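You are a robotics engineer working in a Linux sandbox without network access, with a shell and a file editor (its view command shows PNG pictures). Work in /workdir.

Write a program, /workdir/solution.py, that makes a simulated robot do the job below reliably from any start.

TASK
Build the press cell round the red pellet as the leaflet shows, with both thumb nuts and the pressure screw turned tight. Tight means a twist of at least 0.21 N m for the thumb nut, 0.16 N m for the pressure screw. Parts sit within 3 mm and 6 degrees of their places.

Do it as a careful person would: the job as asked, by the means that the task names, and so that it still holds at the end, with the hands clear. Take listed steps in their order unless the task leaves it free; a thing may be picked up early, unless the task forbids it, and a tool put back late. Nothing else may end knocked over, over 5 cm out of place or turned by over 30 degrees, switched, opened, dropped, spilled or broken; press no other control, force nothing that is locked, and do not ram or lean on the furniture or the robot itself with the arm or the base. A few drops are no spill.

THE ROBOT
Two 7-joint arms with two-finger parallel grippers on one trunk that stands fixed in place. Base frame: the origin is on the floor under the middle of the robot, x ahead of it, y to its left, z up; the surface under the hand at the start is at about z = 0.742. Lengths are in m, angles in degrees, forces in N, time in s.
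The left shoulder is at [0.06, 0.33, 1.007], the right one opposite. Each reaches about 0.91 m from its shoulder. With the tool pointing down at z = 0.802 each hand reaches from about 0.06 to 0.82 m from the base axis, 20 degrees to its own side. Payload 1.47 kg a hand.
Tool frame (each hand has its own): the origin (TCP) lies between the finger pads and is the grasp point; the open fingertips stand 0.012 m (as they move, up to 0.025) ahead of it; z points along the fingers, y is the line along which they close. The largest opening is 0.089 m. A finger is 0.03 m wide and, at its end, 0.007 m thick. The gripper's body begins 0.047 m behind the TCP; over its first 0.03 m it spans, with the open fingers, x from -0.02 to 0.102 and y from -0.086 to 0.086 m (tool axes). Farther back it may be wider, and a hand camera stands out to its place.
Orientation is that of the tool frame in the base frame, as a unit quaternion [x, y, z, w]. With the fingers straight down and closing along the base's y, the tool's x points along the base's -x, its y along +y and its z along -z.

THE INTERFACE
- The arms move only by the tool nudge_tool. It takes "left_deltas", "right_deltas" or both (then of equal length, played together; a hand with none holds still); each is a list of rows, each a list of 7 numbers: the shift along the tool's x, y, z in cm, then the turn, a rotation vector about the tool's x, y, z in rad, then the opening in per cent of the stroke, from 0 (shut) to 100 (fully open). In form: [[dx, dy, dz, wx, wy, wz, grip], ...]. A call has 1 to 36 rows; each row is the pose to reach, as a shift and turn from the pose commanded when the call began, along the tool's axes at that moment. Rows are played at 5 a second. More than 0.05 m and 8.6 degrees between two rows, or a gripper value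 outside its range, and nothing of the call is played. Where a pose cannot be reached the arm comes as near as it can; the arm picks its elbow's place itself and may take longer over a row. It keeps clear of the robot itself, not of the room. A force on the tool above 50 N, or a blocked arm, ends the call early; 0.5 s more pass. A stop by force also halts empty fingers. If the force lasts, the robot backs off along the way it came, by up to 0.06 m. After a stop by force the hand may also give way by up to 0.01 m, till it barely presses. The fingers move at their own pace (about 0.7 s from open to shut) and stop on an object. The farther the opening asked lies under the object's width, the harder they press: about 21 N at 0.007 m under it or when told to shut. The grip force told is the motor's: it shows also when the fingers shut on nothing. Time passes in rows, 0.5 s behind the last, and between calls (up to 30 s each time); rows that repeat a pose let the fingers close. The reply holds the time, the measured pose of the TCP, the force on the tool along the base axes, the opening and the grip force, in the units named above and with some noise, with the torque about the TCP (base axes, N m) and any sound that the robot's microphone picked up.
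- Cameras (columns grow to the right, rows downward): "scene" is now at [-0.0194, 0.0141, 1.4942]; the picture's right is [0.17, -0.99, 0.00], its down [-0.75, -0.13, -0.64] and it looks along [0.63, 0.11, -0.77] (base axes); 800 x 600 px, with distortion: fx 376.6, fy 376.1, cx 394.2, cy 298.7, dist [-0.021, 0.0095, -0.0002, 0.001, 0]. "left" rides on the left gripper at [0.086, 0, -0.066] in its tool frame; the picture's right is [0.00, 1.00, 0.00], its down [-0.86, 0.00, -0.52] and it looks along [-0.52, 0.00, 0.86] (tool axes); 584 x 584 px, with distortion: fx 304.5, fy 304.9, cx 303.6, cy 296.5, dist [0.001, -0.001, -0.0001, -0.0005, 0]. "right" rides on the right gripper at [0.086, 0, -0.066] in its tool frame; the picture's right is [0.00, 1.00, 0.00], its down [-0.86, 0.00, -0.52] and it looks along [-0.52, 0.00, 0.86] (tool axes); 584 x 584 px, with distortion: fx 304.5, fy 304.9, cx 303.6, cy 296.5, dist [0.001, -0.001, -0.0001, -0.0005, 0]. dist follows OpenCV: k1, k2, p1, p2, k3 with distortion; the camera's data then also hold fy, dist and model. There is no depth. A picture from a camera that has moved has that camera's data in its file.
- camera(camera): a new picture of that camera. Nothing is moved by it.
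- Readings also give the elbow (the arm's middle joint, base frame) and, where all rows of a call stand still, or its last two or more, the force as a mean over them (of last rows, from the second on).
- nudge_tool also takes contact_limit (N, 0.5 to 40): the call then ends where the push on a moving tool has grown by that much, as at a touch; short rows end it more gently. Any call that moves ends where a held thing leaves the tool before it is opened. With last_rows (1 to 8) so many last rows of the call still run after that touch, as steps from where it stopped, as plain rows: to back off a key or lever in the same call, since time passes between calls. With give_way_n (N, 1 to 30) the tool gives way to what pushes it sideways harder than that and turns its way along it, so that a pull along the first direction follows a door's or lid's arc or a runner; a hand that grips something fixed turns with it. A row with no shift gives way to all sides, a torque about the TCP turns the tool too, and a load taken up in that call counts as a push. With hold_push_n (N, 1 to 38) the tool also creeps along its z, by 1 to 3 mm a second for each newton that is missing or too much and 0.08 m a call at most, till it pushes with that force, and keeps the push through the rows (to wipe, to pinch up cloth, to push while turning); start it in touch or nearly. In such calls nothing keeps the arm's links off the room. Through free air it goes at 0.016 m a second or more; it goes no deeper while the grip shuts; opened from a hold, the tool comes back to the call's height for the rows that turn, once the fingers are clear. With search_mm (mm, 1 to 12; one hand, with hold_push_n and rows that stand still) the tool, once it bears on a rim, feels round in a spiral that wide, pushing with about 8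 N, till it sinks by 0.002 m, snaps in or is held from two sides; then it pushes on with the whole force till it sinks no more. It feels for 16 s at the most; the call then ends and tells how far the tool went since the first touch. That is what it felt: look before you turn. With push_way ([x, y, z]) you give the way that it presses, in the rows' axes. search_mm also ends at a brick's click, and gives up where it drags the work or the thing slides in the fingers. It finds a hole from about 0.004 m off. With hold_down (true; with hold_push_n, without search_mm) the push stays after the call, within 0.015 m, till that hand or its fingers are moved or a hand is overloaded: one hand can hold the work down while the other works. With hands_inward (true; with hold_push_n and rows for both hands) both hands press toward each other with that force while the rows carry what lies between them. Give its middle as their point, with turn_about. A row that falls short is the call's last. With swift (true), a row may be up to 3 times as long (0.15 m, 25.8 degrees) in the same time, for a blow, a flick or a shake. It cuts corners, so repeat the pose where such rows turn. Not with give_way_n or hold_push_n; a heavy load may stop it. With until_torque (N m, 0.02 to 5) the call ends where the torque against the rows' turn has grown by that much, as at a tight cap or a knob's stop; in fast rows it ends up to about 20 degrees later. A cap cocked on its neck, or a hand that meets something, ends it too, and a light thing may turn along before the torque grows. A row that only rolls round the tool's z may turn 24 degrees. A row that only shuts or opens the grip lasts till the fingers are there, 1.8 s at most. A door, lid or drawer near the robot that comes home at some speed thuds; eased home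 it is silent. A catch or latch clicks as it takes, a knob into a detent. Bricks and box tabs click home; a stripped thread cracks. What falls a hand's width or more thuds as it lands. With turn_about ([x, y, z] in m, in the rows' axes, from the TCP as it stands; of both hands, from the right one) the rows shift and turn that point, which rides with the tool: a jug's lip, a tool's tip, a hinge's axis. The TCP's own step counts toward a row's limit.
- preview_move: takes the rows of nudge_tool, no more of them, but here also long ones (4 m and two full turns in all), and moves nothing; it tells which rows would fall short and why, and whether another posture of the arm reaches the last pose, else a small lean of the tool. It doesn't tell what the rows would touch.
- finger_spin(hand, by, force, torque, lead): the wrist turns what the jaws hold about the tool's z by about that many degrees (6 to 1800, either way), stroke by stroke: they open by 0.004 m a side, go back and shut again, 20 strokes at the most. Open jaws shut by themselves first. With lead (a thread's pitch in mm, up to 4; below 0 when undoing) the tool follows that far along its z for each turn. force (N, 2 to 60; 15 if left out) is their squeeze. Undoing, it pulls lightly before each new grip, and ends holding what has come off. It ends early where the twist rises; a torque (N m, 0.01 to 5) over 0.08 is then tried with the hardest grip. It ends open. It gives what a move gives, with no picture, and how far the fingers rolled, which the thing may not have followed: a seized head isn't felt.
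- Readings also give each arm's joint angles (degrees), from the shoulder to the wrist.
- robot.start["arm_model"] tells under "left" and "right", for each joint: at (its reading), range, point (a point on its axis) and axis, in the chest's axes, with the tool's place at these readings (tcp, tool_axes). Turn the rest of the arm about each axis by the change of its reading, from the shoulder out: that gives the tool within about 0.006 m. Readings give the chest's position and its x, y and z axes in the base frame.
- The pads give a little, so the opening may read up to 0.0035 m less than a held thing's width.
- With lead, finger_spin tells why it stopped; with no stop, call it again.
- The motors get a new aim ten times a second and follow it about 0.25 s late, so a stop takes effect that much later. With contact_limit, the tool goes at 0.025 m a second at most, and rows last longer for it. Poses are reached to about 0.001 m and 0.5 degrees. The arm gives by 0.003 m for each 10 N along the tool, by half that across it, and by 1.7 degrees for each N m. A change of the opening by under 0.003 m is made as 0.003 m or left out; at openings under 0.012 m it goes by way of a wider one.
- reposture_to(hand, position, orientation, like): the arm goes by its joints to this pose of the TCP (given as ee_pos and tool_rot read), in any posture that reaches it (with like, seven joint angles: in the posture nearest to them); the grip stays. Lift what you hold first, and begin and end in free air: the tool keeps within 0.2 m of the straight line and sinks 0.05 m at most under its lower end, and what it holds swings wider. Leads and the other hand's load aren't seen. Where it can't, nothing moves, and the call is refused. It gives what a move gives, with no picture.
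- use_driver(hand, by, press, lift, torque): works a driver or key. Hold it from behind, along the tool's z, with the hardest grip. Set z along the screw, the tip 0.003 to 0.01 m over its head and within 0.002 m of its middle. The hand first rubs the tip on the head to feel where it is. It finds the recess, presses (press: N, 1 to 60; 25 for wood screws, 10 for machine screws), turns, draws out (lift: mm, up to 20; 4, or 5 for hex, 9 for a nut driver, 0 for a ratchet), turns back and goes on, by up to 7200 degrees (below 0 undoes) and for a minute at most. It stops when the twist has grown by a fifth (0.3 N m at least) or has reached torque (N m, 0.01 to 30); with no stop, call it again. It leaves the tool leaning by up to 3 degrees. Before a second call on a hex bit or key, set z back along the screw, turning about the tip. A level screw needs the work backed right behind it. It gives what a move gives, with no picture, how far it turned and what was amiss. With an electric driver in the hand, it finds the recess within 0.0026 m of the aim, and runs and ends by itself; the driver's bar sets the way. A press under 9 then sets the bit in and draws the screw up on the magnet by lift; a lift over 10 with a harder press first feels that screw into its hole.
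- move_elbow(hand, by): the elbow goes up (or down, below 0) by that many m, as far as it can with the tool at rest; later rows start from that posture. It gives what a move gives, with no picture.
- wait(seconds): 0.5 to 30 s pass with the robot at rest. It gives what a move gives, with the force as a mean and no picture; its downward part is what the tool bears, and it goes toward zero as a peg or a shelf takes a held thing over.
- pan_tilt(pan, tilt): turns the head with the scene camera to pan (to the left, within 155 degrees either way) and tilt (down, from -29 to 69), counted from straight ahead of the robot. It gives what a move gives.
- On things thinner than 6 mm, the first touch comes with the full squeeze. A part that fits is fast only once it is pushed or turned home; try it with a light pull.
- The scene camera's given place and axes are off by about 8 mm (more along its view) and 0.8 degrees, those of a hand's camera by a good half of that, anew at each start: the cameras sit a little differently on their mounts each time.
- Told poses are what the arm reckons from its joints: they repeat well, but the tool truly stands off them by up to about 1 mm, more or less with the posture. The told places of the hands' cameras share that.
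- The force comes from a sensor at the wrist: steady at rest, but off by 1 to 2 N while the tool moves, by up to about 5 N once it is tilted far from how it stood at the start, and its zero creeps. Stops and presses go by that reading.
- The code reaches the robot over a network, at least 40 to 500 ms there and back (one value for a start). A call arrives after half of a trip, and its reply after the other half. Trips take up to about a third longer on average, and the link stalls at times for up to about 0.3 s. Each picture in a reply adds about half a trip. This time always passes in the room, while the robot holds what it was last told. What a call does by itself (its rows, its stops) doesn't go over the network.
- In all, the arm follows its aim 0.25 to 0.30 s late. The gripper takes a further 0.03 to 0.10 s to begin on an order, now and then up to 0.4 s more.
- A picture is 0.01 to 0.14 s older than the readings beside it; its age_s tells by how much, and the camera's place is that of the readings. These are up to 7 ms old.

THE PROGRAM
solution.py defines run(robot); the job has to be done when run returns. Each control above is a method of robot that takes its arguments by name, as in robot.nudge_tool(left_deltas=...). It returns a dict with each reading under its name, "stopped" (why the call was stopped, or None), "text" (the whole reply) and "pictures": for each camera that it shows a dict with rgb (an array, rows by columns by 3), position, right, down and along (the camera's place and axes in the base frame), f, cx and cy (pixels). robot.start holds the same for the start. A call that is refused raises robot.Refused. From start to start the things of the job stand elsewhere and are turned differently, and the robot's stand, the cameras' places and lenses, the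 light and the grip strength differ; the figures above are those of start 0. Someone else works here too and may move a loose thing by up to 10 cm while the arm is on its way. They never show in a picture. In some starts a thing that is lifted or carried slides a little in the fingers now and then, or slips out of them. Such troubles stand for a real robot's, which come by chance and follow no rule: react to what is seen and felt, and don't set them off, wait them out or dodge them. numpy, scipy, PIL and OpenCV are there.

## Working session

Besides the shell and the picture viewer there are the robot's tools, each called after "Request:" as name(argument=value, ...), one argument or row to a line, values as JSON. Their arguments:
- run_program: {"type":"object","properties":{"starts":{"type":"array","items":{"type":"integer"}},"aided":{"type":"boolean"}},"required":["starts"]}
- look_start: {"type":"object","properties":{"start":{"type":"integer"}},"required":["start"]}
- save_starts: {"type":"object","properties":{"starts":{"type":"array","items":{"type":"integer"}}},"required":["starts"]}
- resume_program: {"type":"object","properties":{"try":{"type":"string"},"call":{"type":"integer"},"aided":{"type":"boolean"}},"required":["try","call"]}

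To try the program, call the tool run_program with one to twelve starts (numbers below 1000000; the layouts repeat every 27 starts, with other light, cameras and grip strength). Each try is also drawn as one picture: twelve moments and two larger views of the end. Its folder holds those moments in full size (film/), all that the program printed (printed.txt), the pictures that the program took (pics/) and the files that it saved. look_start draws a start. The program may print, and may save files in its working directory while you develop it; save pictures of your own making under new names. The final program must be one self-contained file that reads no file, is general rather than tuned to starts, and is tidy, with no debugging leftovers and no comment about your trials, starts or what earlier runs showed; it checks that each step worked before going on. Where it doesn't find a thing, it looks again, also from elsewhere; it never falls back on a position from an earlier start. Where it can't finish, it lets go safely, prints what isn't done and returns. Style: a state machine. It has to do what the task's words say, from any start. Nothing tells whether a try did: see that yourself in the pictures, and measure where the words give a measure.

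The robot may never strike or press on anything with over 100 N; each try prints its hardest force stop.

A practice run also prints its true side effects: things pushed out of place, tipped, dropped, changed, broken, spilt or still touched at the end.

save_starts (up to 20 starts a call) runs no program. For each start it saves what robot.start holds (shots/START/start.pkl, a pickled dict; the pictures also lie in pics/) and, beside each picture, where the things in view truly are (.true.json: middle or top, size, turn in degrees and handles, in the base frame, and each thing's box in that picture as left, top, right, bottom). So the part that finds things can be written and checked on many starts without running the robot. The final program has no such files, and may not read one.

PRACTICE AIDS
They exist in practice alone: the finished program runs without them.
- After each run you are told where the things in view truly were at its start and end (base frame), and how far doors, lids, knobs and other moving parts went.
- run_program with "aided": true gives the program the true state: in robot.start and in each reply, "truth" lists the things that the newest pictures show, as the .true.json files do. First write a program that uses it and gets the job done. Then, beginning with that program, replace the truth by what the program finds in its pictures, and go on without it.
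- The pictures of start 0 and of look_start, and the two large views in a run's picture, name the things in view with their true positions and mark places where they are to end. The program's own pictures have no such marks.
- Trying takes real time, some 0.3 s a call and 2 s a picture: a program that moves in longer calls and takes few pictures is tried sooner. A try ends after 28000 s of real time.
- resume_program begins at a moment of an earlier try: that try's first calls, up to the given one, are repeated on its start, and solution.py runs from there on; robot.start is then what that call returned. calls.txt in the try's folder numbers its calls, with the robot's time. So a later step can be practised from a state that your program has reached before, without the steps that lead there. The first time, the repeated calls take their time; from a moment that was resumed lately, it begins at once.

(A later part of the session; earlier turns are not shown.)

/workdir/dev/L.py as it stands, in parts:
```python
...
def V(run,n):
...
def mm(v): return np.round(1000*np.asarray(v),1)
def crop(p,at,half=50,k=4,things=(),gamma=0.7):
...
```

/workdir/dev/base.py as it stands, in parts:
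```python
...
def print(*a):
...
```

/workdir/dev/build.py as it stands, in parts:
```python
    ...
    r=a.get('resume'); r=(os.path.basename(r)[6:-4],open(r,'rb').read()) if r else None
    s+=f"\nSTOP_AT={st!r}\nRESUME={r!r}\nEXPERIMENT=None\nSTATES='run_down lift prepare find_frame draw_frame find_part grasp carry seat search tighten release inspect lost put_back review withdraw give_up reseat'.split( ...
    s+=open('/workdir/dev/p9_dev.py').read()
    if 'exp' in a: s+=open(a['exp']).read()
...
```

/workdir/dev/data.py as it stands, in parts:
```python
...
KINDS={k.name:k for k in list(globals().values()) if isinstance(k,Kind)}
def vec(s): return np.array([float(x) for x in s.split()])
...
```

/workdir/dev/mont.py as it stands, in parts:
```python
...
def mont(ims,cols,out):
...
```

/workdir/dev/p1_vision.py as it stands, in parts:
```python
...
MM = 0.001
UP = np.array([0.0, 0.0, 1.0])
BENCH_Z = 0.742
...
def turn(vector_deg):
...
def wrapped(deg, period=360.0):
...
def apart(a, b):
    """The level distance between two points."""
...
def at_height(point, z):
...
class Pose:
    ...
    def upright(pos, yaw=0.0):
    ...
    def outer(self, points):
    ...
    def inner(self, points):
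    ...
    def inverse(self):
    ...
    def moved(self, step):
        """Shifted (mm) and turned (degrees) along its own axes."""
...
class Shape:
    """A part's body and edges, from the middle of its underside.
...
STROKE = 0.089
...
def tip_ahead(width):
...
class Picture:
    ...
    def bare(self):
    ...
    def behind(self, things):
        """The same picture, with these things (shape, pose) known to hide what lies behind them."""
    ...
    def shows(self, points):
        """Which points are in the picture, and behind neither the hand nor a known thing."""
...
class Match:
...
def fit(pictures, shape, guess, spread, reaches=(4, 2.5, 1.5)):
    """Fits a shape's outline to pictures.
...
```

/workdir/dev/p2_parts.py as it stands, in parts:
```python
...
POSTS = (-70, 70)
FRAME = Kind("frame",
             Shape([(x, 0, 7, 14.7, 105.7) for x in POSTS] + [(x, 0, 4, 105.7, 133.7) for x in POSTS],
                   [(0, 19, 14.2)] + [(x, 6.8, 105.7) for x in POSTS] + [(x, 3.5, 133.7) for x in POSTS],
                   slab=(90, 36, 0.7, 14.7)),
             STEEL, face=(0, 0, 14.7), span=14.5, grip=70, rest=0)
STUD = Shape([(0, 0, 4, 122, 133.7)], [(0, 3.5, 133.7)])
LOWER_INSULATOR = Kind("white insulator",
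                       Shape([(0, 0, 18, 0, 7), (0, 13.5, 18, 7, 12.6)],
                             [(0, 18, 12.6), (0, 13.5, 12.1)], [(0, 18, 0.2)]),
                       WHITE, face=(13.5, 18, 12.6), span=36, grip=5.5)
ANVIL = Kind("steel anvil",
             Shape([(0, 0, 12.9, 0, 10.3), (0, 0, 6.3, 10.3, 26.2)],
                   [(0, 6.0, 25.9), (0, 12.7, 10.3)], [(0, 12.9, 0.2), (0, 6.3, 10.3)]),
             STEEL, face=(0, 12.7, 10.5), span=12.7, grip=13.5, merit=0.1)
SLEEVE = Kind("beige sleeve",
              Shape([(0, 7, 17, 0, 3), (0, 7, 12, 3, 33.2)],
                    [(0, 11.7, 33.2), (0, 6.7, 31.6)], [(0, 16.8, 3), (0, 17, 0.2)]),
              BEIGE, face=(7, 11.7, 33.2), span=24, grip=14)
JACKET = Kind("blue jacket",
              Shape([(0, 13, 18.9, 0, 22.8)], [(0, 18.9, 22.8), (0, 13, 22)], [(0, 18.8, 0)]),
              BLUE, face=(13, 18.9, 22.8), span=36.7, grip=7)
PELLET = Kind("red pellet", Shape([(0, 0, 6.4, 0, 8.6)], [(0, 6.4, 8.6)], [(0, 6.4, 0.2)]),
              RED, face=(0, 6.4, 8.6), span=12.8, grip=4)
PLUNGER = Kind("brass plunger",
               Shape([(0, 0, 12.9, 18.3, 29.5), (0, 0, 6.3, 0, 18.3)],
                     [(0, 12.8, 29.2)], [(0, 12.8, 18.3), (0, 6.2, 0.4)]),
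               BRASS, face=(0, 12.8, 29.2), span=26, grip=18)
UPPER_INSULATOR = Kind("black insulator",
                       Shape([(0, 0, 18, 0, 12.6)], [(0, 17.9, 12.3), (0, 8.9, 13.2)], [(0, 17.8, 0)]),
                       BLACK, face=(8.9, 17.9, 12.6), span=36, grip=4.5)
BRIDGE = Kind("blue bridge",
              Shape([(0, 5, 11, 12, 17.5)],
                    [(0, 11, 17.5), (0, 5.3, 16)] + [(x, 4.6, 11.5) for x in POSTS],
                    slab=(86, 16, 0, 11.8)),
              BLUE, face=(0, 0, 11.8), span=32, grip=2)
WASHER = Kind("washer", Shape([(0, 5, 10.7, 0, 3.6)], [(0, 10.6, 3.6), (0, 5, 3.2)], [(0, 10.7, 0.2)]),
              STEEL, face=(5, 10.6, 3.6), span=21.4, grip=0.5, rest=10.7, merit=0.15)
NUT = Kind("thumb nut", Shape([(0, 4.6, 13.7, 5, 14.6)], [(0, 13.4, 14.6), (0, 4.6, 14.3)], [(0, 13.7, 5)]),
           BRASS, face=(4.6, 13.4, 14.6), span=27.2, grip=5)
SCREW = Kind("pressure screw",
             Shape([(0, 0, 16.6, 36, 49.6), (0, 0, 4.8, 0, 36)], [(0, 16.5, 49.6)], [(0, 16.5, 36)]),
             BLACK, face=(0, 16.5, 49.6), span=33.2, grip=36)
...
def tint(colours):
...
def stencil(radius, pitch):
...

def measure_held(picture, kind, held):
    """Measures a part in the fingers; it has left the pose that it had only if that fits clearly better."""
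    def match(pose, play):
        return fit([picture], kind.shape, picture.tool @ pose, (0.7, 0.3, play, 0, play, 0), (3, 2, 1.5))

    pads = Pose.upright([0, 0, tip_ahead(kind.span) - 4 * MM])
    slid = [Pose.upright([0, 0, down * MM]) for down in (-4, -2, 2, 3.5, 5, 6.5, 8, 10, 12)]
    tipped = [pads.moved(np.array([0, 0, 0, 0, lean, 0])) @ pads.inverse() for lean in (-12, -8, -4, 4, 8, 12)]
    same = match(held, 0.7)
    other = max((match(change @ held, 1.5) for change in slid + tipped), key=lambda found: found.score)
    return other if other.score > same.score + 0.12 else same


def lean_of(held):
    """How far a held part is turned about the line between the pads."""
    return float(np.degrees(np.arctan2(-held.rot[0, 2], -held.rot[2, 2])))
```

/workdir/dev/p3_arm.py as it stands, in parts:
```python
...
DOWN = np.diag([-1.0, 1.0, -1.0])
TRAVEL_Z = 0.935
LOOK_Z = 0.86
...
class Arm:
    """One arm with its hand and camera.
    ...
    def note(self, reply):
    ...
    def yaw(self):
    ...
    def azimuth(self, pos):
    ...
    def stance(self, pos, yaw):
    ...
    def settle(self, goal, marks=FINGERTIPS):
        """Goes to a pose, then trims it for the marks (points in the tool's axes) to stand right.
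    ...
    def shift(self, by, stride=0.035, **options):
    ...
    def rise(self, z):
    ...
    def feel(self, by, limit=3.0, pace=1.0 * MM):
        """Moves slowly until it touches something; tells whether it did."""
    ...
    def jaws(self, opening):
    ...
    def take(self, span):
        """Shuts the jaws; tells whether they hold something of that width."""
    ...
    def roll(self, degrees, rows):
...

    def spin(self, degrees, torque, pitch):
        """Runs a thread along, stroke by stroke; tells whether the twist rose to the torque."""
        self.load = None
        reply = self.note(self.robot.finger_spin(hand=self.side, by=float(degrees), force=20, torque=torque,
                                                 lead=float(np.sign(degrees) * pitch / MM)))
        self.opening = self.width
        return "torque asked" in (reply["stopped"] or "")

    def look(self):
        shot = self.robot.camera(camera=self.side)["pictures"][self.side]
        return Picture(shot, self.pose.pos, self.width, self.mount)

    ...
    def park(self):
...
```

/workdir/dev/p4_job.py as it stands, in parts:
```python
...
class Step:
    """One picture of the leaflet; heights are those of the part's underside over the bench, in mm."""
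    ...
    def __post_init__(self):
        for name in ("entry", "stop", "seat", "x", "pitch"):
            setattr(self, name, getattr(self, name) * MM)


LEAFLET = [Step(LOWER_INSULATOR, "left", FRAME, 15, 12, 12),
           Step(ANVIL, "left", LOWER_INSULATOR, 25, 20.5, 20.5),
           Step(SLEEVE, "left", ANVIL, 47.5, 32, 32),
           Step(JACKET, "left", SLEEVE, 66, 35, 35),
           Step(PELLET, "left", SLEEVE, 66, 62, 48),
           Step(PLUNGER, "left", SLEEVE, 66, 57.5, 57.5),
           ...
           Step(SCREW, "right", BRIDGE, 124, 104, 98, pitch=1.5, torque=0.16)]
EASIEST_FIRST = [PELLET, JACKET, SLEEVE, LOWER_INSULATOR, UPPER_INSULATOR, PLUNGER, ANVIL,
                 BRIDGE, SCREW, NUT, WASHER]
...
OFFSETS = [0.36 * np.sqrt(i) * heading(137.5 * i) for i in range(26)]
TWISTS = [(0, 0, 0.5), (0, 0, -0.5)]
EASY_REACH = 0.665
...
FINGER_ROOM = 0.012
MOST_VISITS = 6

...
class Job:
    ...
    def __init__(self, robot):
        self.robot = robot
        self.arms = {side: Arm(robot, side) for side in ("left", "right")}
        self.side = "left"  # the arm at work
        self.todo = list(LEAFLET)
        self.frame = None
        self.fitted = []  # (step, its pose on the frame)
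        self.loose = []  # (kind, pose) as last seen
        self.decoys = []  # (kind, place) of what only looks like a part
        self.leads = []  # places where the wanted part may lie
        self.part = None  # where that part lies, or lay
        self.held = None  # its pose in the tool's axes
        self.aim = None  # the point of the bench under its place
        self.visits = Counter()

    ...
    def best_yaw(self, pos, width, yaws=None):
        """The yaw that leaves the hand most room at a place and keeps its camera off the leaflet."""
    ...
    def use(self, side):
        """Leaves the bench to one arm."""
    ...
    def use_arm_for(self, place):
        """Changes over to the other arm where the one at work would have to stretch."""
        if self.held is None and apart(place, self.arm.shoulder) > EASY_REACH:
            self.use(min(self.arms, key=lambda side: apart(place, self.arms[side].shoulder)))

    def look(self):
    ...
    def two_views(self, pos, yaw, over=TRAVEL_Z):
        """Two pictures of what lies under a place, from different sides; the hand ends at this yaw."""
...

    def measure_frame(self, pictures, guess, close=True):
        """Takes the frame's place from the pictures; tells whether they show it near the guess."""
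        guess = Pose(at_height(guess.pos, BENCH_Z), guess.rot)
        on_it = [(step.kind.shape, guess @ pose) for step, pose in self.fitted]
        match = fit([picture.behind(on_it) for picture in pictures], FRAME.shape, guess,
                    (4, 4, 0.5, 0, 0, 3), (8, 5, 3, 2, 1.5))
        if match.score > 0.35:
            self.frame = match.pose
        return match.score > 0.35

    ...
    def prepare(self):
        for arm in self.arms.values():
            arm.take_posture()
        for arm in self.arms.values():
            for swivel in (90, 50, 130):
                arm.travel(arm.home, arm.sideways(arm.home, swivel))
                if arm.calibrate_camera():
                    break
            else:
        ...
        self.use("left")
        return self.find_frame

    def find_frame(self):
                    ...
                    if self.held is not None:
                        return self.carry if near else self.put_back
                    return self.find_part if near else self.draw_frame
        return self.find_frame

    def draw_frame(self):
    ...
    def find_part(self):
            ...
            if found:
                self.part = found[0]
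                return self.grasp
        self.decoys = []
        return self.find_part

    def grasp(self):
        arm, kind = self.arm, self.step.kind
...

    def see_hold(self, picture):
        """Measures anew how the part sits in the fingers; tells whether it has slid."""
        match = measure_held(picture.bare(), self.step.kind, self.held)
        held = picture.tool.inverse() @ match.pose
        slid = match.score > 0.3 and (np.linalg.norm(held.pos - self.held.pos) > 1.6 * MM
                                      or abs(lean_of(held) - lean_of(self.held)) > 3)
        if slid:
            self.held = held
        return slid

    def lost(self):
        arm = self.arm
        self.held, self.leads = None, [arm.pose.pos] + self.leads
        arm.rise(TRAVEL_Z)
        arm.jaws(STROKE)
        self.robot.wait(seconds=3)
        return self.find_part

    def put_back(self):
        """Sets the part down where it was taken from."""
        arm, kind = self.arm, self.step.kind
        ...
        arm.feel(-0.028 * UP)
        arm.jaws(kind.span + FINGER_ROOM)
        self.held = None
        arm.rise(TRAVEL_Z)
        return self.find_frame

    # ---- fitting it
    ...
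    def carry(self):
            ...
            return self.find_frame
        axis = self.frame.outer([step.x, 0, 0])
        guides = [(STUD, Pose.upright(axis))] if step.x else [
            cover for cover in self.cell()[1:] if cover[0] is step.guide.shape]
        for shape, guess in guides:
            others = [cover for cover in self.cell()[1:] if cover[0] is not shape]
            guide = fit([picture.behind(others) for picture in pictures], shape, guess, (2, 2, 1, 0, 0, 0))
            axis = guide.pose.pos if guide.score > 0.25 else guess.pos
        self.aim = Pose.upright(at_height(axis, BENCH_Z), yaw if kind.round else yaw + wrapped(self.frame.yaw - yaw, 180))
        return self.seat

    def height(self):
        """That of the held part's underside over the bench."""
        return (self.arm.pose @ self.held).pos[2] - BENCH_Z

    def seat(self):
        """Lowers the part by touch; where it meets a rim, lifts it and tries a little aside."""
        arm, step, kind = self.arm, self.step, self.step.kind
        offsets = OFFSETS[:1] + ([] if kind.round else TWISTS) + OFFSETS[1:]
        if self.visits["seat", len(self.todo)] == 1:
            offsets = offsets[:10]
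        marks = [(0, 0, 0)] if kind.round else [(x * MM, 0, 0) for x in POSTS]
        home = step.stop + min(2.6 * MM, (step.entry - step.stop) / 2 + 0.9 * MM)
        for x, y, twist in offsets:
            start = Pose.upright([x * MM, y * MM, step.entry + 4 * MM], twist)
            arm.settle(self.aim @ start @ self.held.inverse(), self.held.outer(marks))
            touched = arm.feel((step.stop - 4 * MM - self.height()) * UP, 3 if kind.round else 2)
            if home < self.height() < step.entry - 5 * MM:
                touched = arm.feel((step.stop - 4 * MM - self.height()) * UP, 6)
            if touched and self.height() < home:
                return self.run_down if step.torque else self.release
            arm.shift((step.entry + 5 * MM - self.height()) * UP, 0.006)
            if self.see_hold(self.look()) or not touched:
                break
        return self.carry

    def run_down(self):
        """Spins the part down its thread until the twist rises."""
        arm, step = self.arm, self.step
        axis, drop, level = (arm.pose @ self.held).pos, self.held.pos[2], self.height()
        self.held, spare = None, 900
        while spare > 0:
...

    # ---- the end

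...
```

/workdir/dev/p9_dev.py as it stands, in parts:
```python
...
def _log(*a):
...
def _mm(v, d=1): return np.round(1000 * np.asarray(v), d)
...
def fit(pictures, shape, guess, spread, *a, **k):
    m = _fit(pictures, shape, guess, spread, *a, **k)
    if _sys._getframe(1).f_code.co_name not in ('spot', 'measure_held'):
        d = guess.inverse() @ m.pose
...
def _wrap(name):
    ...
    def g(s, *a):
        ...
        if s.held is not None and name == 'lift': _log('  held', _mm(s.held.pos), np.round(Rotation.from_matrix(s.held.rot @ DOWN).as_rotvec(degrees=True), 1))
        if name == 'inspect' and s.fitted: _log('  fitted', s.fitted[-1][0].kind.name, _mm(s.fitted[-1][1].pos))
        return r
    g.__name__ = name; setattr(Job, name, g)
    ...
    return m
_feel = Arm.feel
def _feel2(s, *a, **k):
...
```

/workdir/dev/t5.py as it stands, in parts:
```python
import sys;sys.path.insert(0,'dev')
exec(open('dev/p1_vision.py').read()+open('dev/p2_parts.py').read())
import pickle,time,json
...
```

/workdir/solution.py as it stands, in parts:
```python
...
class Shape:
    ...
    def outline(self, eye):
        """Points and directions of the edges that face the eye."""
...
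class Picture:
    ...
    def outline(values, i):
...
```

View /workdir/pics/m.png

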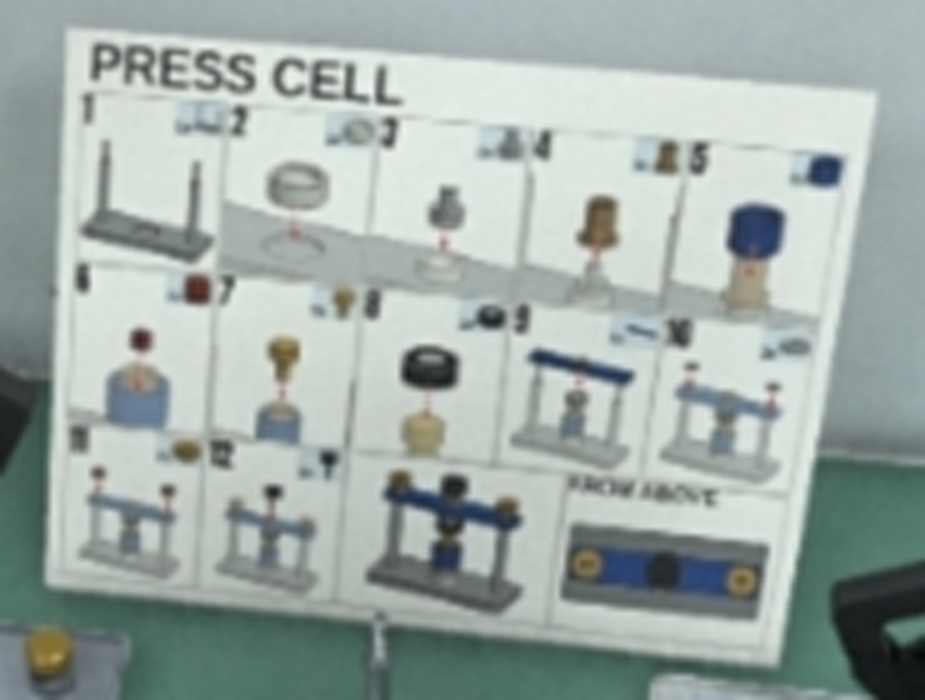

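```bash
cd /workdir && rm -rf dev_bak2 && cp -r dev dev_bak2 && python3 - <<'E'
import re
def sub(path, a, b, n=1):
    s=open(path).read(); assert s.count(a)>=1,(path,a); s=s.replace(a,b) if n==0 else s.replace(a,b,n); open(path,'w').write(s)
P2='dev/p2_parts.py'
sub(P2,'STUD = Shape([(0, 0, 4, 122, 133.7)], [(0, 3.5, 133.7)])\n','')
sub(P2,'[(0, 6.0, 25.9), (0, 12.7, 10.3)], [(0, 12.9, 0.2), (0, 6.3, 10.3)]),','[(0, 5.6, 26.1), (0, 12.7, 10.1)], [(0, 12.9, 0), (0, 6.4, 11.1)]),')
sub(P2,'''Shape([(0, 7, 17, 0, 3), (0, 7, 12, 3, 33.2)],
                    [(0, 11.7, 33.2), (0, 6.7, 31.6)], [(0, 16.8, 3), (0, 17, 0.2)]),
              BEIGE, face=(7, 11.7, 33.2)''','''Shape([(0, 7, 17, 0, 3.2), (0, 7, 12.3, 3.2, 32.6)],
                    [(0, 12.3, 32.3), (0, 6.7, 31.8)], [(0, 17, 3.2), (0, 17, 0)]),
              BEIGE, face=(7, 12, 32.6)''')
sub(P2,'[(0, 12.8, 29.2)], [(0, 12.8, 18.3), (0, 6.2, 0.4)]),','[(0, 13, 29.2)], [(0, 13, 18.8), (0, 6.2, 0)]),')
sub(P2,'[(0, 10.6, 3.6), (0, 5, 3.2)], [(0, 10.7, 0.2)]),','[(0, 10.6, 3.6), (0, 5, 3.2)]),')
sub(P2,'[(0, 16.5, 49.6)], [(0, 16.5, 36)]),','[(0, 16.8, 49.2)], [(0, 16.5, 36)]),')
s=open(P2).read()
a=s.index('def measure_held'); b=s.index('def lean_of')
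s=s[:a]+'''def measure_held(picture, kind, held):
    """Measures a part in the fingers; it has left the pose that it had only if that fits clearly better."""
    def match(pose, play):
        spread = (0.3, 0.3, play, 0, 0 if kind.round else play, 0)
        return fit([picture], kind.shape, picture.tool @ pose, spread, (3, 2, 1.5))

    pads = Pose.upright([0, 0, tip_ahead(kind.span) - 4 * MM])
    changes = [Pose.upright([0, 0, down * MM]) for down in (-4, -2, 2, 3.5, 5, 6.5, 8, 10, 12)]
    if not kind.round:
        changes += [pads.moved(np.array([0, 0, 0, 0, lean, 0])) @ pads.inverse() for lean in (-12, -8, -4, 4, 8, 12)]
    same = match(held, 1.5)
    other = max((match(change @ held, 1.5) for change in changes), key=lambda found: found.score)
    return other if other.score > same.score + 0.12 else same


'''+s[b:]
open(P2,'w').write(s)
E
cat dev/data.py; cat dev/t8.py | head -40
```

```text
exec(open('/workdir/dev/L.py').read())
KINDS={k.name:k for k in list(globals().values()) if isinstance(k,Kind)}
def vec(s): return np.array([float(x) for x in s.split()])
def samples(runs):
    """kind name -> list of (tag, run, pics, pose)"""
    out={}
    for d in sorted(sum((glob.glob(f'/workdir/runs/{a}*') for a in runs),[])):
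        run=os.path.basename(d); st=None; seen=set(); k2=0
        for l in open(d+'/log.txt'):
            m=re.match(r'([A-Z_]+) (.*) c(\d+) t',l)
            if m: st=m.group(1); k2=0
            m=re.match(r'  FIT (.*?) \[([\d, ]+)\] \[(.*?)\] yaw([-\d.]+).*score ([-\d.]+)',l)
            if m and float(m.group(5))>0.3 and m.group(1) in KINDS:
                k2+=1
                if (st=='GRASP' and k2==2) or st=='INSPECT':
                    out.setdefault(m.group(1),[]).append((st,run,[int(x) for x in m.group(2).split(',')],Pose.upright(vec(m.group(3))*MM,float(m.group(4)))))
            m=re.match(r'  HOLD (.*?) (\d+) was \[(.*?)\] moved \[(.*?)\] lean (-?[\d.]+)',l)
            if m and m.group(1) not in seen:
                seen.add(m.group(1)); t=re.search(r'true \(array\(\[(.*?)\]',l)
                if t and abs(float(t.group(1).split(',')[2])-vec(m.group(3))[2])<1.5:
                    out.setdefault(m.group(1),[]).append(('HOLD',run,[int(m.group(2))],Pose(vec(m.group(3))*MM,turn([0,float(m.group(5)),0])@DOWN)))
    return out
exec(open('/workdir/dev/data.py').read())
S=samples(['017','019'])
ims=[]
for name in sys.argv[1:]:
    name=[k for k in KINDS if name in k][0]; k=KINDS[name]
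    for tag,run,ns,pose in [s for s in S[name] if s[0]=='HOLD'][:3]:
        p=V(run,ns[0]); P=p.tool@pose
        h=int(22+2.6*1000*max(k.span/2,k.height/2.4))
        a=crop(p,P.outer([0,0,k.height/2]),h,6); b=crop(p,P.outer([0,0,k.height/2]),h,6,[(k.shape,P)])
        ims+= [cv2.resize(a,(310,310),interpolation=cv2.INTER_AREA),cv2.resize(b,(310,310),interpolation=cv2.INTER_NEAREST)]
mont(ims,6,'/workdir/pics/m.png')
```

```bash
cd /workdir/dev && cat > t10.py <<'E'
exec(open('/workdir/dev/data.py').read())
from multiprocessing import Pool
def holds(runs):
    out=[]
    for d in sorted(sum((glob.glob(f'/workdir/runs/{a}*') for a in runs),[])):
        run=os.path.basename(d); cnt=Counter(); first={}
        for l in open(d+'/log.txt'):
            if l.startswith('LIFT'): first={}
            m=re.match(r'  HOLD (.*?) (\d+) was \[(.*?)\] moved \[(.*?)\] lean (-?[\d.]+)',l)
            if m:
                t=re.search(r'true \(array\(\[(.*?)\]',l)
                first.setdefault(m.group(1),(vec(m.group(3)),float(m.group(5))))
                cnt[m.group(1)]+=1
                if t and cnt[m.group(1)]<5: out.append((m.group(1),run,int(m.group(2)),*first[m.group(1)],float(t.group(1).split(',')[2])))
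    return out
def one(h):
    name,run,n,was,lean,tz=h; p=V(run,n); k=KINDS[name]; r=[]
    z=was[2] if abs(tz-was[2])<1.6 else tz
    for dz in (0,-2,-3.2,-5):
        held=Pose(np.array([was[0],0,z+dz])*MM,turn([0,lean,0])@DOWN)
        m=measure_held(p,k,held); r.append(((p.tool.inverse()@m.pose).pos[2]*1000-z,m.score))
    return name,r
if __name__=='__main__':
    R=Pool(4).map(one,holds(sys.argv[1:]))
    for name in KINDS:
        a=np.array([r for n,r in R if n==name])
        if len(a): print(f'{name:16s}',len(a),'score %.2f..%.2f'%(a[:,0,1].min(),a[:,0,1].max()),*[f'| {np.percentile(a[:,i,0],[0,50,100]).round(1)}' for i in range(4)])
E
nproc; time python3 t10.py 017 019
```

```text
2
white insulator  11 score 0.56..0.69 | [-0.5 -0.1  0.3] | [-0.6 -0.2  0.2] | [-0.7 -0.1  0.3] | [-0.6 -0.2  0.3]
steel anvil      10 score 0.42..0.62 | [-0.5 -0.   0.2] | [-0.6 -0.2  0. ] | [-0.7 -0.   0.4] | [-0.6  0.   0.4]
beige sleeve     12 score 0.64..0.78 | [-0.3 -0.1  0.1] | [-0.4 -0.2  0.2] | [-0.3 -0.   0.2] | [-0.3 -0.1  0.2]
blue jacket      10 score 0.70..0.85 | [-0.4 -0.2  0.3] | [-0.5 -0.2  0.3] | [-0.5 -0.1  0.3] | [-0.5 -0.2  0.3]
red pellet       12 score 0.28..0.55 | [-0.   0.2  0.9] | [-0.2  0.   1.2] | [0.1 0.4 1.2] | [0.1 0.2 1.2]
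brass plunger    8 score 0.61..0.67 | [-0.4  0.2  0.5] | [-0.5  0.3  0.6] | [-0.3  0.2  0.7] | [-0.3  0.3  0.6]
black insulator  9 score 0.78..0.83 | [-0.6  0.1  1.9] | [-0.7  0.   2.1] | [-0.7  0.3  2.1] | [-0.6  0.3  2.1]
blue bridge      8 score 0.78..0.87 | [-0.4  0.5  1.1] | [-0.5  0.1  1.1] | [-0.6  0.5  1. ] | [-0.6  0.5  1.1]
washer           16 score 0.32..0.74 | [-0.6 -0.3  1. ] | [-0.8 -0.5  1.2] | [-1.3 -0.4  1.2] | [-1.2 -0.4  1.2]
thumb nut        16 score 0.55..0.80 | [-0.9  0.3  0.9] | [-1.   0.2  1.1] | [-1.1  0.3  1.1] | [-1.   0.3  1.1]
pressure screw   10 score 0.40..0.60 | [-1.   0.2  0.3] | [-1.1  0.1  0.3] | [-1.2  0.3  0.4] | [-1.1  0.3  0.3]
real	0m13.071s
user	0m25.299s
sys	0m0.449s
```

```bash
cd /workdir && python3 - <<'E'
def sub(path, a, b):
    s=open(path).read(); assert s.count(a)==1,(path,s.count(a),a); open(path,'w').write(s.replace(a,b))
def cut(path, a, b, new):
    s=open(path).read(); i=s.index(a); j=s.index(b,i); open(path,'w').write(s[:i]+new+s[j:])
P3='dev/p3_arm.py'; P4='dev/p4_job.py'
cut(P3,'    def spin(self','    def look(self','''    def spin(self, degrees, torque, pitch):
        """Runs a thread along, stroke by stroke; tells whether the twist rose to the torque, and how far it turned."""
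        self.load = None
        reply = self.note(self.robot.finger_spin(hand=self.side, by=float(degrees), force=20, torque=torque,
                                                 lead=float(pitch / MM)))
        self.opening = self.width
        return "torque asked" in (reply["stopped"] or ""), abs(reply.get("fingers rolled", degrees))

''')
cut(P4,'LEAFLET = [','EASIEST_FIRST','''LEAFLET = [Step(LOWER_INSULATOR, "left", FRAME, 15, 11.8, 12),
           Step(ANVIL, "left", LOWER_INSULATOR, 25.5, 20.8, 21),
           Step(SLEEVE, "left", ANVIL, 47.5, 32.5, 33),
           Step(JACKET, "left", SLEEVE, 66.5, 36.7, 37),
           Step(PELLET, "left", SLEEVE, 67, 63.5, 48),
           Step(PLUNGER, "left", SLEEVE, 66.5, 57.5, 58),
           Step(UPPER_INSULATOR, "left", PLUNGER, 88, 82.4, 83),
           Step(BRIDGE, "right", FRAME, 134, 105.7, 106),
           *(Step(WASHER, "right", FRAME, 134, 118.3, 118, x) for x in POSTS),
           *(Step(NUT, "right", FRAME, 134, 128.8, 121.7, x, pitch=1.25, torque=0.21) for x in POSTS),
           Step(SCREW, "right", BRIDGE, 124, 103.4, 98, pitch=1.5, torque=0.16)]
''')
sub(P4,'MOST_VISITS = 6','TOLERANCE = 0.003\nMOST_VISITS = 8')
sub(P4,'''            setattr(self, name, getattr(self, name) * MM)
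''','''            setattr(self, name, getattr(self, name) * MM)
        self.inside = self.stop + min(6.5 * MM, 0.45 * (self.entry - self.stop))  # a touch under this is past the rim
''')
sub(P4,'''        self.aim = None  # the point of the bench under its place
''','''        self.aim = None  # the point of the bench under its place, from its being carried there until it is inspected
        self.slack = []  # threaded parts whose twist stayed too low
''')
sub(P4,'''        if self.held is None and apart(place, self.arm.shoulder) > EASY_REACH:
            self.use(min(self.arms, key=lambda side: apart(place, self.arms[side].shoulder)))
''','''        if apart(place, self.arm.shoulder) > EASY_REACH:
            self.use(min(self.arms, key=lambda side: apart(place, self.arms[side].shoulder)))
''')
sub(P4,'def measure_frame(self, pictures, guess, close=True):','def measure_frame(self, pictures, guess):')
sub(P4,'''                        return self.carry if near else self.put_back
''','''                        return self.carry if near else self.put_back
                    if self.aim is not None:
                        return self.inspect
''')
sub(P4,'''                self.part = found[0]
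                return self.grasp
        self.decoys = []
        return self.find_part
''','''                self.part = found[0]
                self.use_arm_for(self.part.pos)
                return self.grasp
        self.decoys = []
        return self.inspect
''')
cut(P4,'    def see_hold(self','    def put_back','''    def see_hold(self, picture):
        """Measures anew how the part sits in the fingers; tells whether it has slid."""
        match = measure_held(picture.bare(), self.step.kind, self.held)
        held = picture.tool.inverse() @ match.pose
        slid = match.score > 0.25 and (abs(held.pos[2] - self.held.pos[2]) > 1.3 * MM
                                       or abs(lean_of(held) - lean_of(self.held)) > 3)
        if slid:
            self.held = held
        return slid

    def lost(self):
        """Gets clear of a part that has slipped out, and lets it come to rest."""
        arm = self.arm
        self.held, self.leads = None, [arm.pose.pos] + self.leads
        arm.rise(TRAVEL_Z)
        arm.jaws(STROKE)
        self.robot.wait(seconds=3)
        return self.find_part if self.aim is None else self.inspect

''')
sub(P4,'''        arm.jaws(kind.span + FINGER_ROOM)
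        self.held = None
        arm.rise(TRAVEL_Z)
        return self.find_frame
''','''        arm.jaws(kind.span + FINGER_ROOM)
        self.held = self.aim = None
        arm.rise(TRAVEL_Z)
        return self.find_frame
''')
cut(P4,'        axis = self.frame.outer([step.x, 0, 0])\n','    # ---- the end','''        axis = self.frame.outer([step.x, 0, 0])
        for guide in (cover for cover in self.cell()[1:] if cover[0] is step.guide.shape):
            others = [cover for cover in self.cell()[1:] if cover[0] is not guide[0]]
            match = fit([picture.behind(others) for picture in pictures], *guide, (2, 2, 1, 0, 0, 0))
            axis = (match.pose if match.score > 0.25 else guide[1]).pos
        if not kind.round:
            yaw += wrapped(self.frame.yaw - yaw, 180)
        self.aim = Pose.upright(at_height(axis, BENCH_Z), yaw)
        return self.seat

    def height(self):
        """That of the held part's underside over the bench."""
        return (self.arm.pose @ self.held).pos[2] - BENCH_Z

    def seat(self):
        """Lowers the part by touch; where it meets a rim, lifts it and tries a little aside."""
        arm, step, kind = self.arm, self.step, self.step.kind
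        first_round = self.visits["seat", len(self.todo)] % 2
        offsets = OFFSETS[:1] + ([] if kind.round else TWISTS) + OFFSETS[1:]
        marks = [(0, 0, 0)] if kind.round else [(x * MM, 0, 0) for x in POSTS]
        for x, y, twist in offsets[:10] if first_round else offsets:
            start = Pose.upright([x * MM, y * MM, step.entry + 4 * MM], twist)
            arm.settle(self.aim @ start @ self.held.inverse(), self.held.outer(marks))
            touched = arm.feel((step.stop - 4 * MM - self.height()) * UP, 3 if kind.round else 2)
            if step.stop + 2.5 * MM < self.height() < step.entry - 5 * MM:
                touched = arm.feel((step.stop - 4 * MM - self.height()) * UP, 6)
            if touched and self.height() < step.inside:
                return self.start_thread if step.torque else self.centre
            arm.shift((step.entry + 5 * MM - self.height()) * UP, 0.006)
            if self.see_hold(self.look()) or not touched:
                return self.carry
        return self.carry if first_round else self.put_back

    def centre(self):
        """Slides a part of the stack onto the frame's axis, so that the plays of the parts do not add up."""
        arm, step = self.arm, self.step
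        if step.kind.round and step.kind is not PELLET and not step.x:
            part = Pose.upright(at_height(self.frame.pos, BENCH_Z + self.height() + 0.5 * MM), self.aim.yaw)
            if apart(part.pos, (arm.pose @ self.held).pos) > 0.4 * MM:
                arm.settle(part @ self.held.inverse(), self.held.pos[None])
        return self.release

    def knob_grip(self, yaw):
        """Where the tool stands to turn the threaded part."""
        kind = self.step.kind
        return self.arm.stance(self.part.pos + (kind.grip + tip_ahead(kind.span)) * UP, yaw)

    def start_thread(self):
        self.part = Pose.upright(at_height((self.arm.pose @ self.held).pos, BENCH_Z + self.step.stop))
        self.held = None
        return self.run_down

    def regrip(self):
        """Puts the open jaws round a threaded part that still stands too high."""
        arm = self.arm
        arm.opening = self.step.kind.span + FINGER_ROOM
        tool = self.knob_grip(arm.yaw)
        arm.settle(Pose(tool.pos + 0.02 * UP, tool.rot))
        return self.release if arm.feel(-0.02 * UP) else self.run_down

    def run_down(self):
        """Spins the part down its thread until the twist rises."""
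        arm, step = self.arm, self.step
        ahead, snug = 360 * (self.part.pos[2] - BENCH_Z - step.seat) / step.pitch, False
        while ahead > -1440 and not snug:
            snug, rolled = arm.spin(np.clip(ahead + 270, 360, 1080), 1.35 * step.torque, step.pitch)
            ahead -= max(rolled, 90)
            self.part.pos[2] = BENCH_Z + step.seat + max(ahead, 0) * step.pitch / 360
            arm.settle(self.knob_grip(arm.yaw))
        return self.tighten

    def tighten(self):
        """Turns on in small steps until the wrist, at rest, reads more than the twist asked for."""
        arm, step = self.arm, self.step
        best = 0.0
        for _ in range(5):
            arm.jaws(step.kind.span + FINGER_ROOM)
            arm.settle(self.knob_grip(arm.azimuth(self.part.pos) + 240))
            zero = arm.twist
            if not arm.take(step.kind.span):
                break
            for _ in range(10):
                arm.roll(2.5, 2)
                best = max(best, arm.twist - zero)
                if best > 1.25 * step.torque:
                    return self.release
            if best < step.torque / 2:
                return self.run_down
            arm.roll(140, 6)
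        if best < step.torque:
            self.slack.append(f"the {step.kind.name} holds a twist of only {best:.2f} N m")
        return self.release

    def release(self):
        arm, step = self.arm, self.step
        self.held = None
        arm.jaws(step.kind.span + FINGER_ROOM)
        arm.shift((step.entry - step.stop + step.kind.height - step.kind.grip + 0.005) * UP, 0.015)
        return self.inspect

    def inspect(self):
        """Looks whether the part sits at its place; if it does not, it is worked on again or searched for."""
        arm, step, kind = self.arm, self.step, self.step.kind
        pos = self.frame.outer([step.x, 0, max(LOOK_Z - BENCH_Z, step.entry + kind.height + 0.048)])
        arm.opening = 0.07
        pictures = self.two_views(pos, self.best_yaw(pos, 0.07) if self.aim is None else self.aim.yaw)
        self.aim = Pose.upright(at_height(pos, BENCH_Z), arm.yaw)
        if not self.measure_frame(pictures, self.frame):
            return self.find_frame
        place = self.frame @ Pose.upright([step.x, 0, step.seat])
        match = measure_seated([picture.behind(self.cell()) for picture in pictures], kind, place,
                               step.entry - step.seat)
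        self.part, miss = match.pose, place.inner(match.pose.pos)
        if match.score < 0.25:
            self.aim = None
            return self.find_part
        if step.torque and miss[2] > TOLERANCE:
            return self.regrip
        self.aim = None
        if not step.torque and kind is not PELLET and np.linalg.norm(miss) > TOLERANCE:
            return self.grasp
        self.fitted.append((self.todo.pop(0), self.frame.inverse() @ match.pose))
        self.leads = []
        return self.find_part

''')
sub(P4,'''        for arm in self.arms.values():
            arm.park()

    def give_up''','''        for arm in self.arms.values():
            arm.park()
        for fault in self.slack:
            print("Not done:", fault)

    def give_up''')
sub('dev/p2_parts.py','def measure_held(','''def measure_seated(pictures, kind, place, rise):
    """Measures a part at its place, or caught higher up on its way there if that fits clearly better."""
    def match(height):
        guess = Pose(place.pos + height * UP, place.rot)
        return fit(pictures, kind.shape, guess, (2, 2, 3, 0, 0, 0 if kind.round else 1))

    seated = match(0.0)
    caught = max(map(match, np.arange(3.5 * MM, rise + 3.5 * MM, 3.5 * MM)), key=lambda found: found.score)
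    return caught if caught.score > seated.score + 0.12 else seated


def measure_held(''')
E
sed -i "s/'spot', 'measure_held')/'spot', 'measure_held', 'match')/" dev/p9_dev.py
python3 - <<'E'
s=open('/workdir/dev/p9_dev.py').read()
s=s.replace("_feel = Arm.feel","""_ms = measure_seated
def measure_seated(ps, kind, place, rise):
    m = _ms(ps, kind, place, rise)
    _log('  SEATED', kind.name, [p.n for p in ps], _mm(m.pose.pos), f'yaw{m.pose.yaw:.1f}', 'miss', _mm(place.inner(m.pose.pos)), f'score {m.score:.2f} share {m.share:.2f}')
    return m
_feel = Arm.feel""",1)
s=s.replace("        if name == 'inspect' and s.fitted: _log('  fitted', s.fitted[-1][0].kind.name, _mm(s.fitted[-1][1].pos))\n","")
open('/workdir/dev/p9_dev.py','w').write(s)
s=open('/workdir/dev/build.py').read().replace("give_up reseat","give_up centre regrip")
open('/workdir/dev/build.py','w').write(s)
E
cat > dev/t11.py <<'E'
"""positive and negative scores of the inspection"""
exec(open('/workdir/dev/data.py').read())
for run in ['019_start1','019_start2','019_start3']:
    L=open(f'/workdir/runs/{run}/log.txt').read().split('\n'); st=None; ins=[]; F=None
    for l in L:
        m=re.match(r'([A-Z_]+) (.*) c(\d+) t',l)
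        if m: st=m.group(1)
        m=re.match(r'  FIT (.*?) \[([\d, ]+)\] \[(.*?)\] yaw([-\d.]+)',l)
        if m and m.group(1)=='frame': F=Pose.upright(vec(m.group(3))*MM,float(m.group(4)))
        if m and st=='INSPECT': ins.append(([int(x) for x in m.group(2).split(',')],F,Pose.upright(vec(m.group(3))*MM,float(m.group(4)))))
    cell=[]; out=[]
    for i,(ns,F,P) in enumerate(ins):
        step=LEAFLET[i]; r=[]
        for nn,FF in ((ns,F),ins[i-1][:2]) if i else ((ns,F),):
            ps=[V(run,n) for n in nn]
            on=[(s,FF@p) for s,p in cell]
            fm=fit([p.behind(on) for p in ps],FRAME.shape,FF,(4,4,.5,0,0,3),(8,5,3,2,1.5))
            place=fm.pose@Pose.upright([step.x,0,step.seat])
            m=measure_seated([p.behind([(FRAME.shape,fm.pose)]+on) for p in ps],step.kind,place,step.entry-step.seat)
            r.append(f'F{fm.score:.2f} {m.score:.2f} {mm(place.inner(m.pose.pos))}')
        print(f'{step.kind.name:16s}',' || '.join(r))
        cell.append((step.kind.shape,F.inverse()@P))
E
cd dev && time python3 t11.py
```

```text
white insulator  F0.71 0.88 [-0.3 -0.2  0.3]
steel anvil      F0.66 0.54 [-0.2 -0.3 -0.5] || F0.71 0.00 [-0.  -0.1 -2.4]
beige sleeve     F0.70 0.79 [-0.9 -0.4  0. ] || F0.66 0.02 [-0.3 -0.1 -1.6]
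blue jacket      F0.67 0.84 [-0.5 -1.1  0. ] || F0.70 0.06 [ 0.4  0.4 -1.6]
red pellet       F0.68 0.86 [-0.2 -0.7  7.7] || F0.68 0.89 [-0.3 -0.8  8.3]
brass plunger    F0.70 0.66 [-0.7 -1.6 -0.6] || F0.68 -0.08 [-0.3 -1.   7.2]
black insulator  F0.70 0.88 [-0.5 -2.  -0.3] || F0.72 -0.19 [ 0.4 -0.2 -1.2]
blue bridge      F0.34 0.79 [0.3 0.4 0.4] || F0.72 -0.13 [-0.2  0.1  0. ]
washer           F0.63 0.76 [-0.3 -0.3 -0.2] || F0.72 0.18 [ 0.5  0.2 -1.7]
washer           F0.59 0.70 [0.8 0.5 0.8] || F0.63 -0.02 [ 0.1  0.6 16.8]
thumb nut        F0.69 0.75 [-0.3  0.5  0. ] || F0.59 -0.15 [ 0.3  1.1 -0.3]
thumb nut        F0.66 0.64 [ 0.1  0.5 -0.2] || F0.73 0.02 [ 0.2 -0.6 15.4]
pressure screw   F0.68 0.67 [ 0.4  0.5 -0.2] || F0.70 -0.05 [ 0.  -0.4  0.6]
white insulator  F0.67 0.86 [ 0.2 -0.5  0.2]
steel anvil      F0.67 0.62 [ 1.  -0.9  0.1] || F0.67 0.03 [-0.2 -0.6 -1.7]
beige sleeve     F0.65 0.76 [ 0.7 -0.2 -0. ] || F0.67 0.03 [-0.1 -0.4 -1.2]
blue jacket      F0.65 0.85 [ 0.6 -1.2 -0.2] || F0.67 0.15 [ 0.   0.4 -3.6]
red pellet       F0.67 0.85 [ 0.7 -1.2  8.9] || F0.66 0.87 [ 0.9 -0.6  7.8]
brass plunger    F0.66 0.69 [ 0.3 -1.4 -0.1] || F0.67 -0.12 [ 0.4 -0.8  6.1]
black insulator  F0.67 0.87 [ 0.6 -1.8  0.1] || F0.67 -0.15 [ 0.2  0.3 -1.5]
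blue bridge      F0.36 0.78 [-0.5  0.2 -1.8] || F0.68 -0.11 [0.1 0.2 0.4]
washer           F0.68 0.59 [-0.4  0.3 -0.4] || F0.73 0.04 [ 0.2 -0.2 -0.7]
washer           F0.69 0.71 [0.3 0.  0.3] || F0.68 -0.23 [ 0.  -0.3  0.1]
thumb nut        F0.67 0.67 [-0.2  0.5 -0.2] || F0.69 -0.10 [-0.2  1.  -1.7]
thumb nut        F0.72 0.65 [0.3 0.2 0.2] || F0.71 -0.18 [ 0.2  1.3 13.6]
pressure screw   F0.74 0.71 [-0.6  0.8 -0.7] || F0.78 -0.01 [ 0.2  0.7 29. ]
white insulator  F0.68 0.90 [-0.4  0.5  0.3]
steel anvil      F0.70 0.59 [-0.5  0.3  0.4] || F0.68 0.18 [ 0.6  0.5 -1.2]
beige sleeve     F0.72 0.75 [-0.3  0.4  0.2] || F0.70 0.07 [ 0.4  0.5 -0. ]
blue jacket      F0.71 0.85 [-0.3  0.3  0.7] || F0.72 0.08 [ 0.3 -0.1 -1.6]
red pellet       F0.68 0.90 [-0.   0.2  8.8] || F0.72 0.86 [-0.4  0.1  8.4]
brass plunger    F0.70 0.70 [-1.1  0.6 -0.3] || F0.68 -0.09 [0.1 0.2 6.6]
black insulator  F0.68 0.87 [-1.3  1.1  0.1] || F0.72 -0.14 [-0.6 -0.4 -0.6]
blue bridge      F0.34 0.81 [ 0.1  0.4 -0.5] || F0.70 -0.19 [0.2 0.1 0. ]
washer           F0.73 0.75 [-0.5  0.4  0.1] || F0.76 0.10 [0.1 0.1 0.9]
washer           F0.59 0.69 [ 0.1  0.  -0.2] || F0.73 -0.09 [ 0.5 -0.2  0.6]
thumb nut        F0.69 0.68 [-0.2 -0.3  0.8] || F0.59 -0.25 [ 0.4  0.4 -0.7]
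thumb nut        F0.69 0.74 [ 0.3 -0.4 -0.1] || F0.74 -0.20 [-0.  -0.5 -0.6]
pressure screw   F0.70 0.70 [ 0.4  0.2 -0. ] || F0.73 -0.15 [-0.6 -0.4 -0.7]
real	0m14.188s
user	0m13.859s
sys	0m0.445s
```

```bash
cd /workdir && python3 - <<'E'
def sub(path, a, b):
    s=open(path).read(); assert s.count(a)==1,(path,s.count(a),a); open(path,'w').write(s.replace(a,b))
sub('dev/p4_job.py','''        if not self.measure_frame(pictures, self.frame):
            return self.find_frame
        place = self.frame @ Pose.upright([step.x, 0, step.seat])
        match = measure_seated([picture.behind(self.cell()) for picture in pictures], kind, place,
                               step.entry - step.seat)
        self.part, miss''','''        seat = Pose.upright([step.x, 0, step.seat])
        if not self.measure_frame([picture.behind([(kind.shape, self.frame @ seat)]) for picture in pictures], self.frame):
            return self.find_frame
        place, pictures = self.frame @ seat, [picture.behind(self.cell()) for picture in pictures]
        if kind is PELLET:
            match = Match(place, tinted_share(pictures, kind, arm.mat, place), 1.0)
        else:
            match = measure_seated(pictures, kind, place, step.entry - step.seat)
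        self.part, miss''')
sub('dev/p4_job.py','if not step.torque and kind is not PELLET and np','if not step.torque and np')
sub('dev/p2_parts.py','def measure_held(','''def tinted_share(pictures, kind, mat, place):
    """How much of what is in view of a part's upper face has the part's hue; for one that lies deep in a bore."""
    _, radius, z = kind.face
    x, y = stencil(radius, 0.5 * MM)
    points = place.outer(np.stack([x, y, z + 0 * x], -1)[np.hypot(x, y) < radius - MM])
    colours = np.vstack([picture.colours(points)[picture.shows(points)] for picture in pictures])
    middle, tolerance = kind.tints[0]
    return float(np.sum(abs(tint(colours)[:, 0] - mat[0] - middle[0]) < tolerance[0]) / max(len(colours), 20))


def measure_held(''')
E
cat > dev/t12.py <<'E'
exec(open('/workdir/dev/data.py').read())
ims=[]
for run in ['017_start0','019_start1','019_start2','019_start3']:
    L=open(f'/workdir/runs/{run}/log.txt').read().split('\n'); st=None; ins=[]; F=None
    for l in L:
        m=re.match(r'([A-Z_]+) (.*) c(\d+) t',l)
        if m: st=m.group(1)
        m=re.match(r'  FIT (.*?) \[([\d, ]+)\] \[(.*?)\] yaw([-\d.]+)',l)
        if m and m.group(1)=='frame': F=Pose.upright(vec(m.group(3))*MM,float(m.group(4)))
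        if m and st=='INSPECT': ins.append(([int(x) for x in m.group(2).split(',')],F,Pose.upright(vec(m.group(3))*MM,float(m.group(4)))))
    if len(ins)<5: continue
    cell=[(LEAFLET[i].kind.shape,ins[i][2]) for i in range(4)]
    for i in (4,3):
        ns,F,_=ins[i]; ps=[V(run,n).behind(cell) for n in ns]; place=F@Pose.upright([0,0,.048])
        _, radius, z = PELLET.face; x, y = stencil(radius, 0.5 * MM)
        points = place.outer(np.stack([x, y, z + 0 * x], -1)[np.hypot(x, y) < radius - MM])
        colours = np.vstack([picture.colours(points)[picture.shows(points)] for picture in ps])
        print(run,i,round(tinted_share(ps,PELLET,ps[0].mat,place),2),len(colours),np.percentile(tint(colours)-ps[0].mat,[10,50,90],axis=0).T.round(2).tolist())
        ims.append(crop(ps[1],place.outer([0,0,.012]),50,2.4,gamma=1))
mont(ims,4,'/workdir/pics/m.png')
E
cd dev; python3 t12.py
```

```text
017_start0 4 0.94 461 [[0.72, 1.3, 1.37], [-0.47, -0.35, -0.28], [-1.74, -1.64, -0.7]]
017_start0 3 0.03 481 [[0.52, 0.56, 0.62], [-0.42, -0.31, -0.25], [-1.96, -1.36, -1.11]]
019_start1 4 0.97 514 [[0.86, 1.25, 1.29], [-0.49, -0.36, -0.32], [-1.69, -1.62, -1.04]]
019_start1 3 0.01 541 [[0.5, 0.55, 0.59], [-0.39, -0.32, -0.22], [-1.7, -1.41, -0.95]]
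019_start2 4 0.93 481 [[0.75, 1.27, 1.33], [-0.47, -0.33, -0.28], [-1.84, -1.74, -0.84]]
019_start2 3 0.0 530 [[0.52, 0.55, 0.59], [-0.41, -0.31, -0.27], [-1.7, -1.44, -0.97]]
019_start3 4 0.99 416 [[0.95, 1.32, 1.43], [-0.54, -0.39, -0.32], [-2.33, -1.81, -1.38]]
019_start3 3 0.02 482 [[0.52, 0.56, 0.62], [-0.49, -0.35, -0.27], [-1.95, -1.49, -0.91]]
```

View /workdir/pics/m.png

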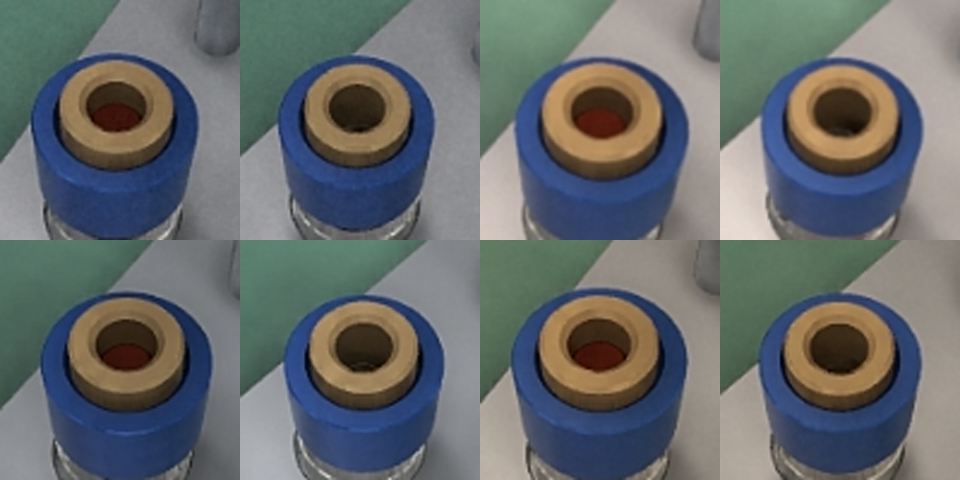

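```bash
cd /workdir && python3 - <<'E'
def sub(path, a, b):
    s=open(path).read(); assert s.count(a)==1,(path,s.count(a),a); open(path,'w').write(s.replace(a,b))
def cut(path, a, b, new):
    s=open(path).read(); i=s.index(a); j=s.index(b,i); open(path,'w').write(s[:i]+new+s[j:])
cut('dev/p2_parts.py','def tinted_share','def measure_held','''def pellet_share(pictures, mat, place):
    """How much of the pellet's face shows red at its place, down in the bore, where it has no outline."""
    _, radius, z = PELLET.face
    x, y = stencil(radius, 0.5 * MM)
    points = place.outer(np.stack([x, y, z + 0 * x], -1)[np.hypot(x, y) < radius - MM])
    colours = np.vstack([picture.colours(points)[picture.shows(points)] for picture in pictures])
    return float(np.sum(tint(colours)[:, 0] - mat[0] > 0.85) / max(len(colours), 20))


''')
sub('dev/p4_job.py','tinted_share(pictures, kind, arm.mat, place)','pellet_share(pictures, arm.mat, place)')
s=open('dev/p9_dev.py').read()
s=s.replace("_feel = Arm.feel","""_ps = pellet_share
def pellet_share(*a):
    v = _ps(*a); _log('  SEATED red pellet share %.2f' % v); return v
_feel = Arm.feel""",1)
open('dev/p9_dev.py','w').write(s)
E
python3 dev/build.py && python3 -m pyflakes solution.py 2>&1 | head
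```

```text
python3.13: No module named pyflakes
```

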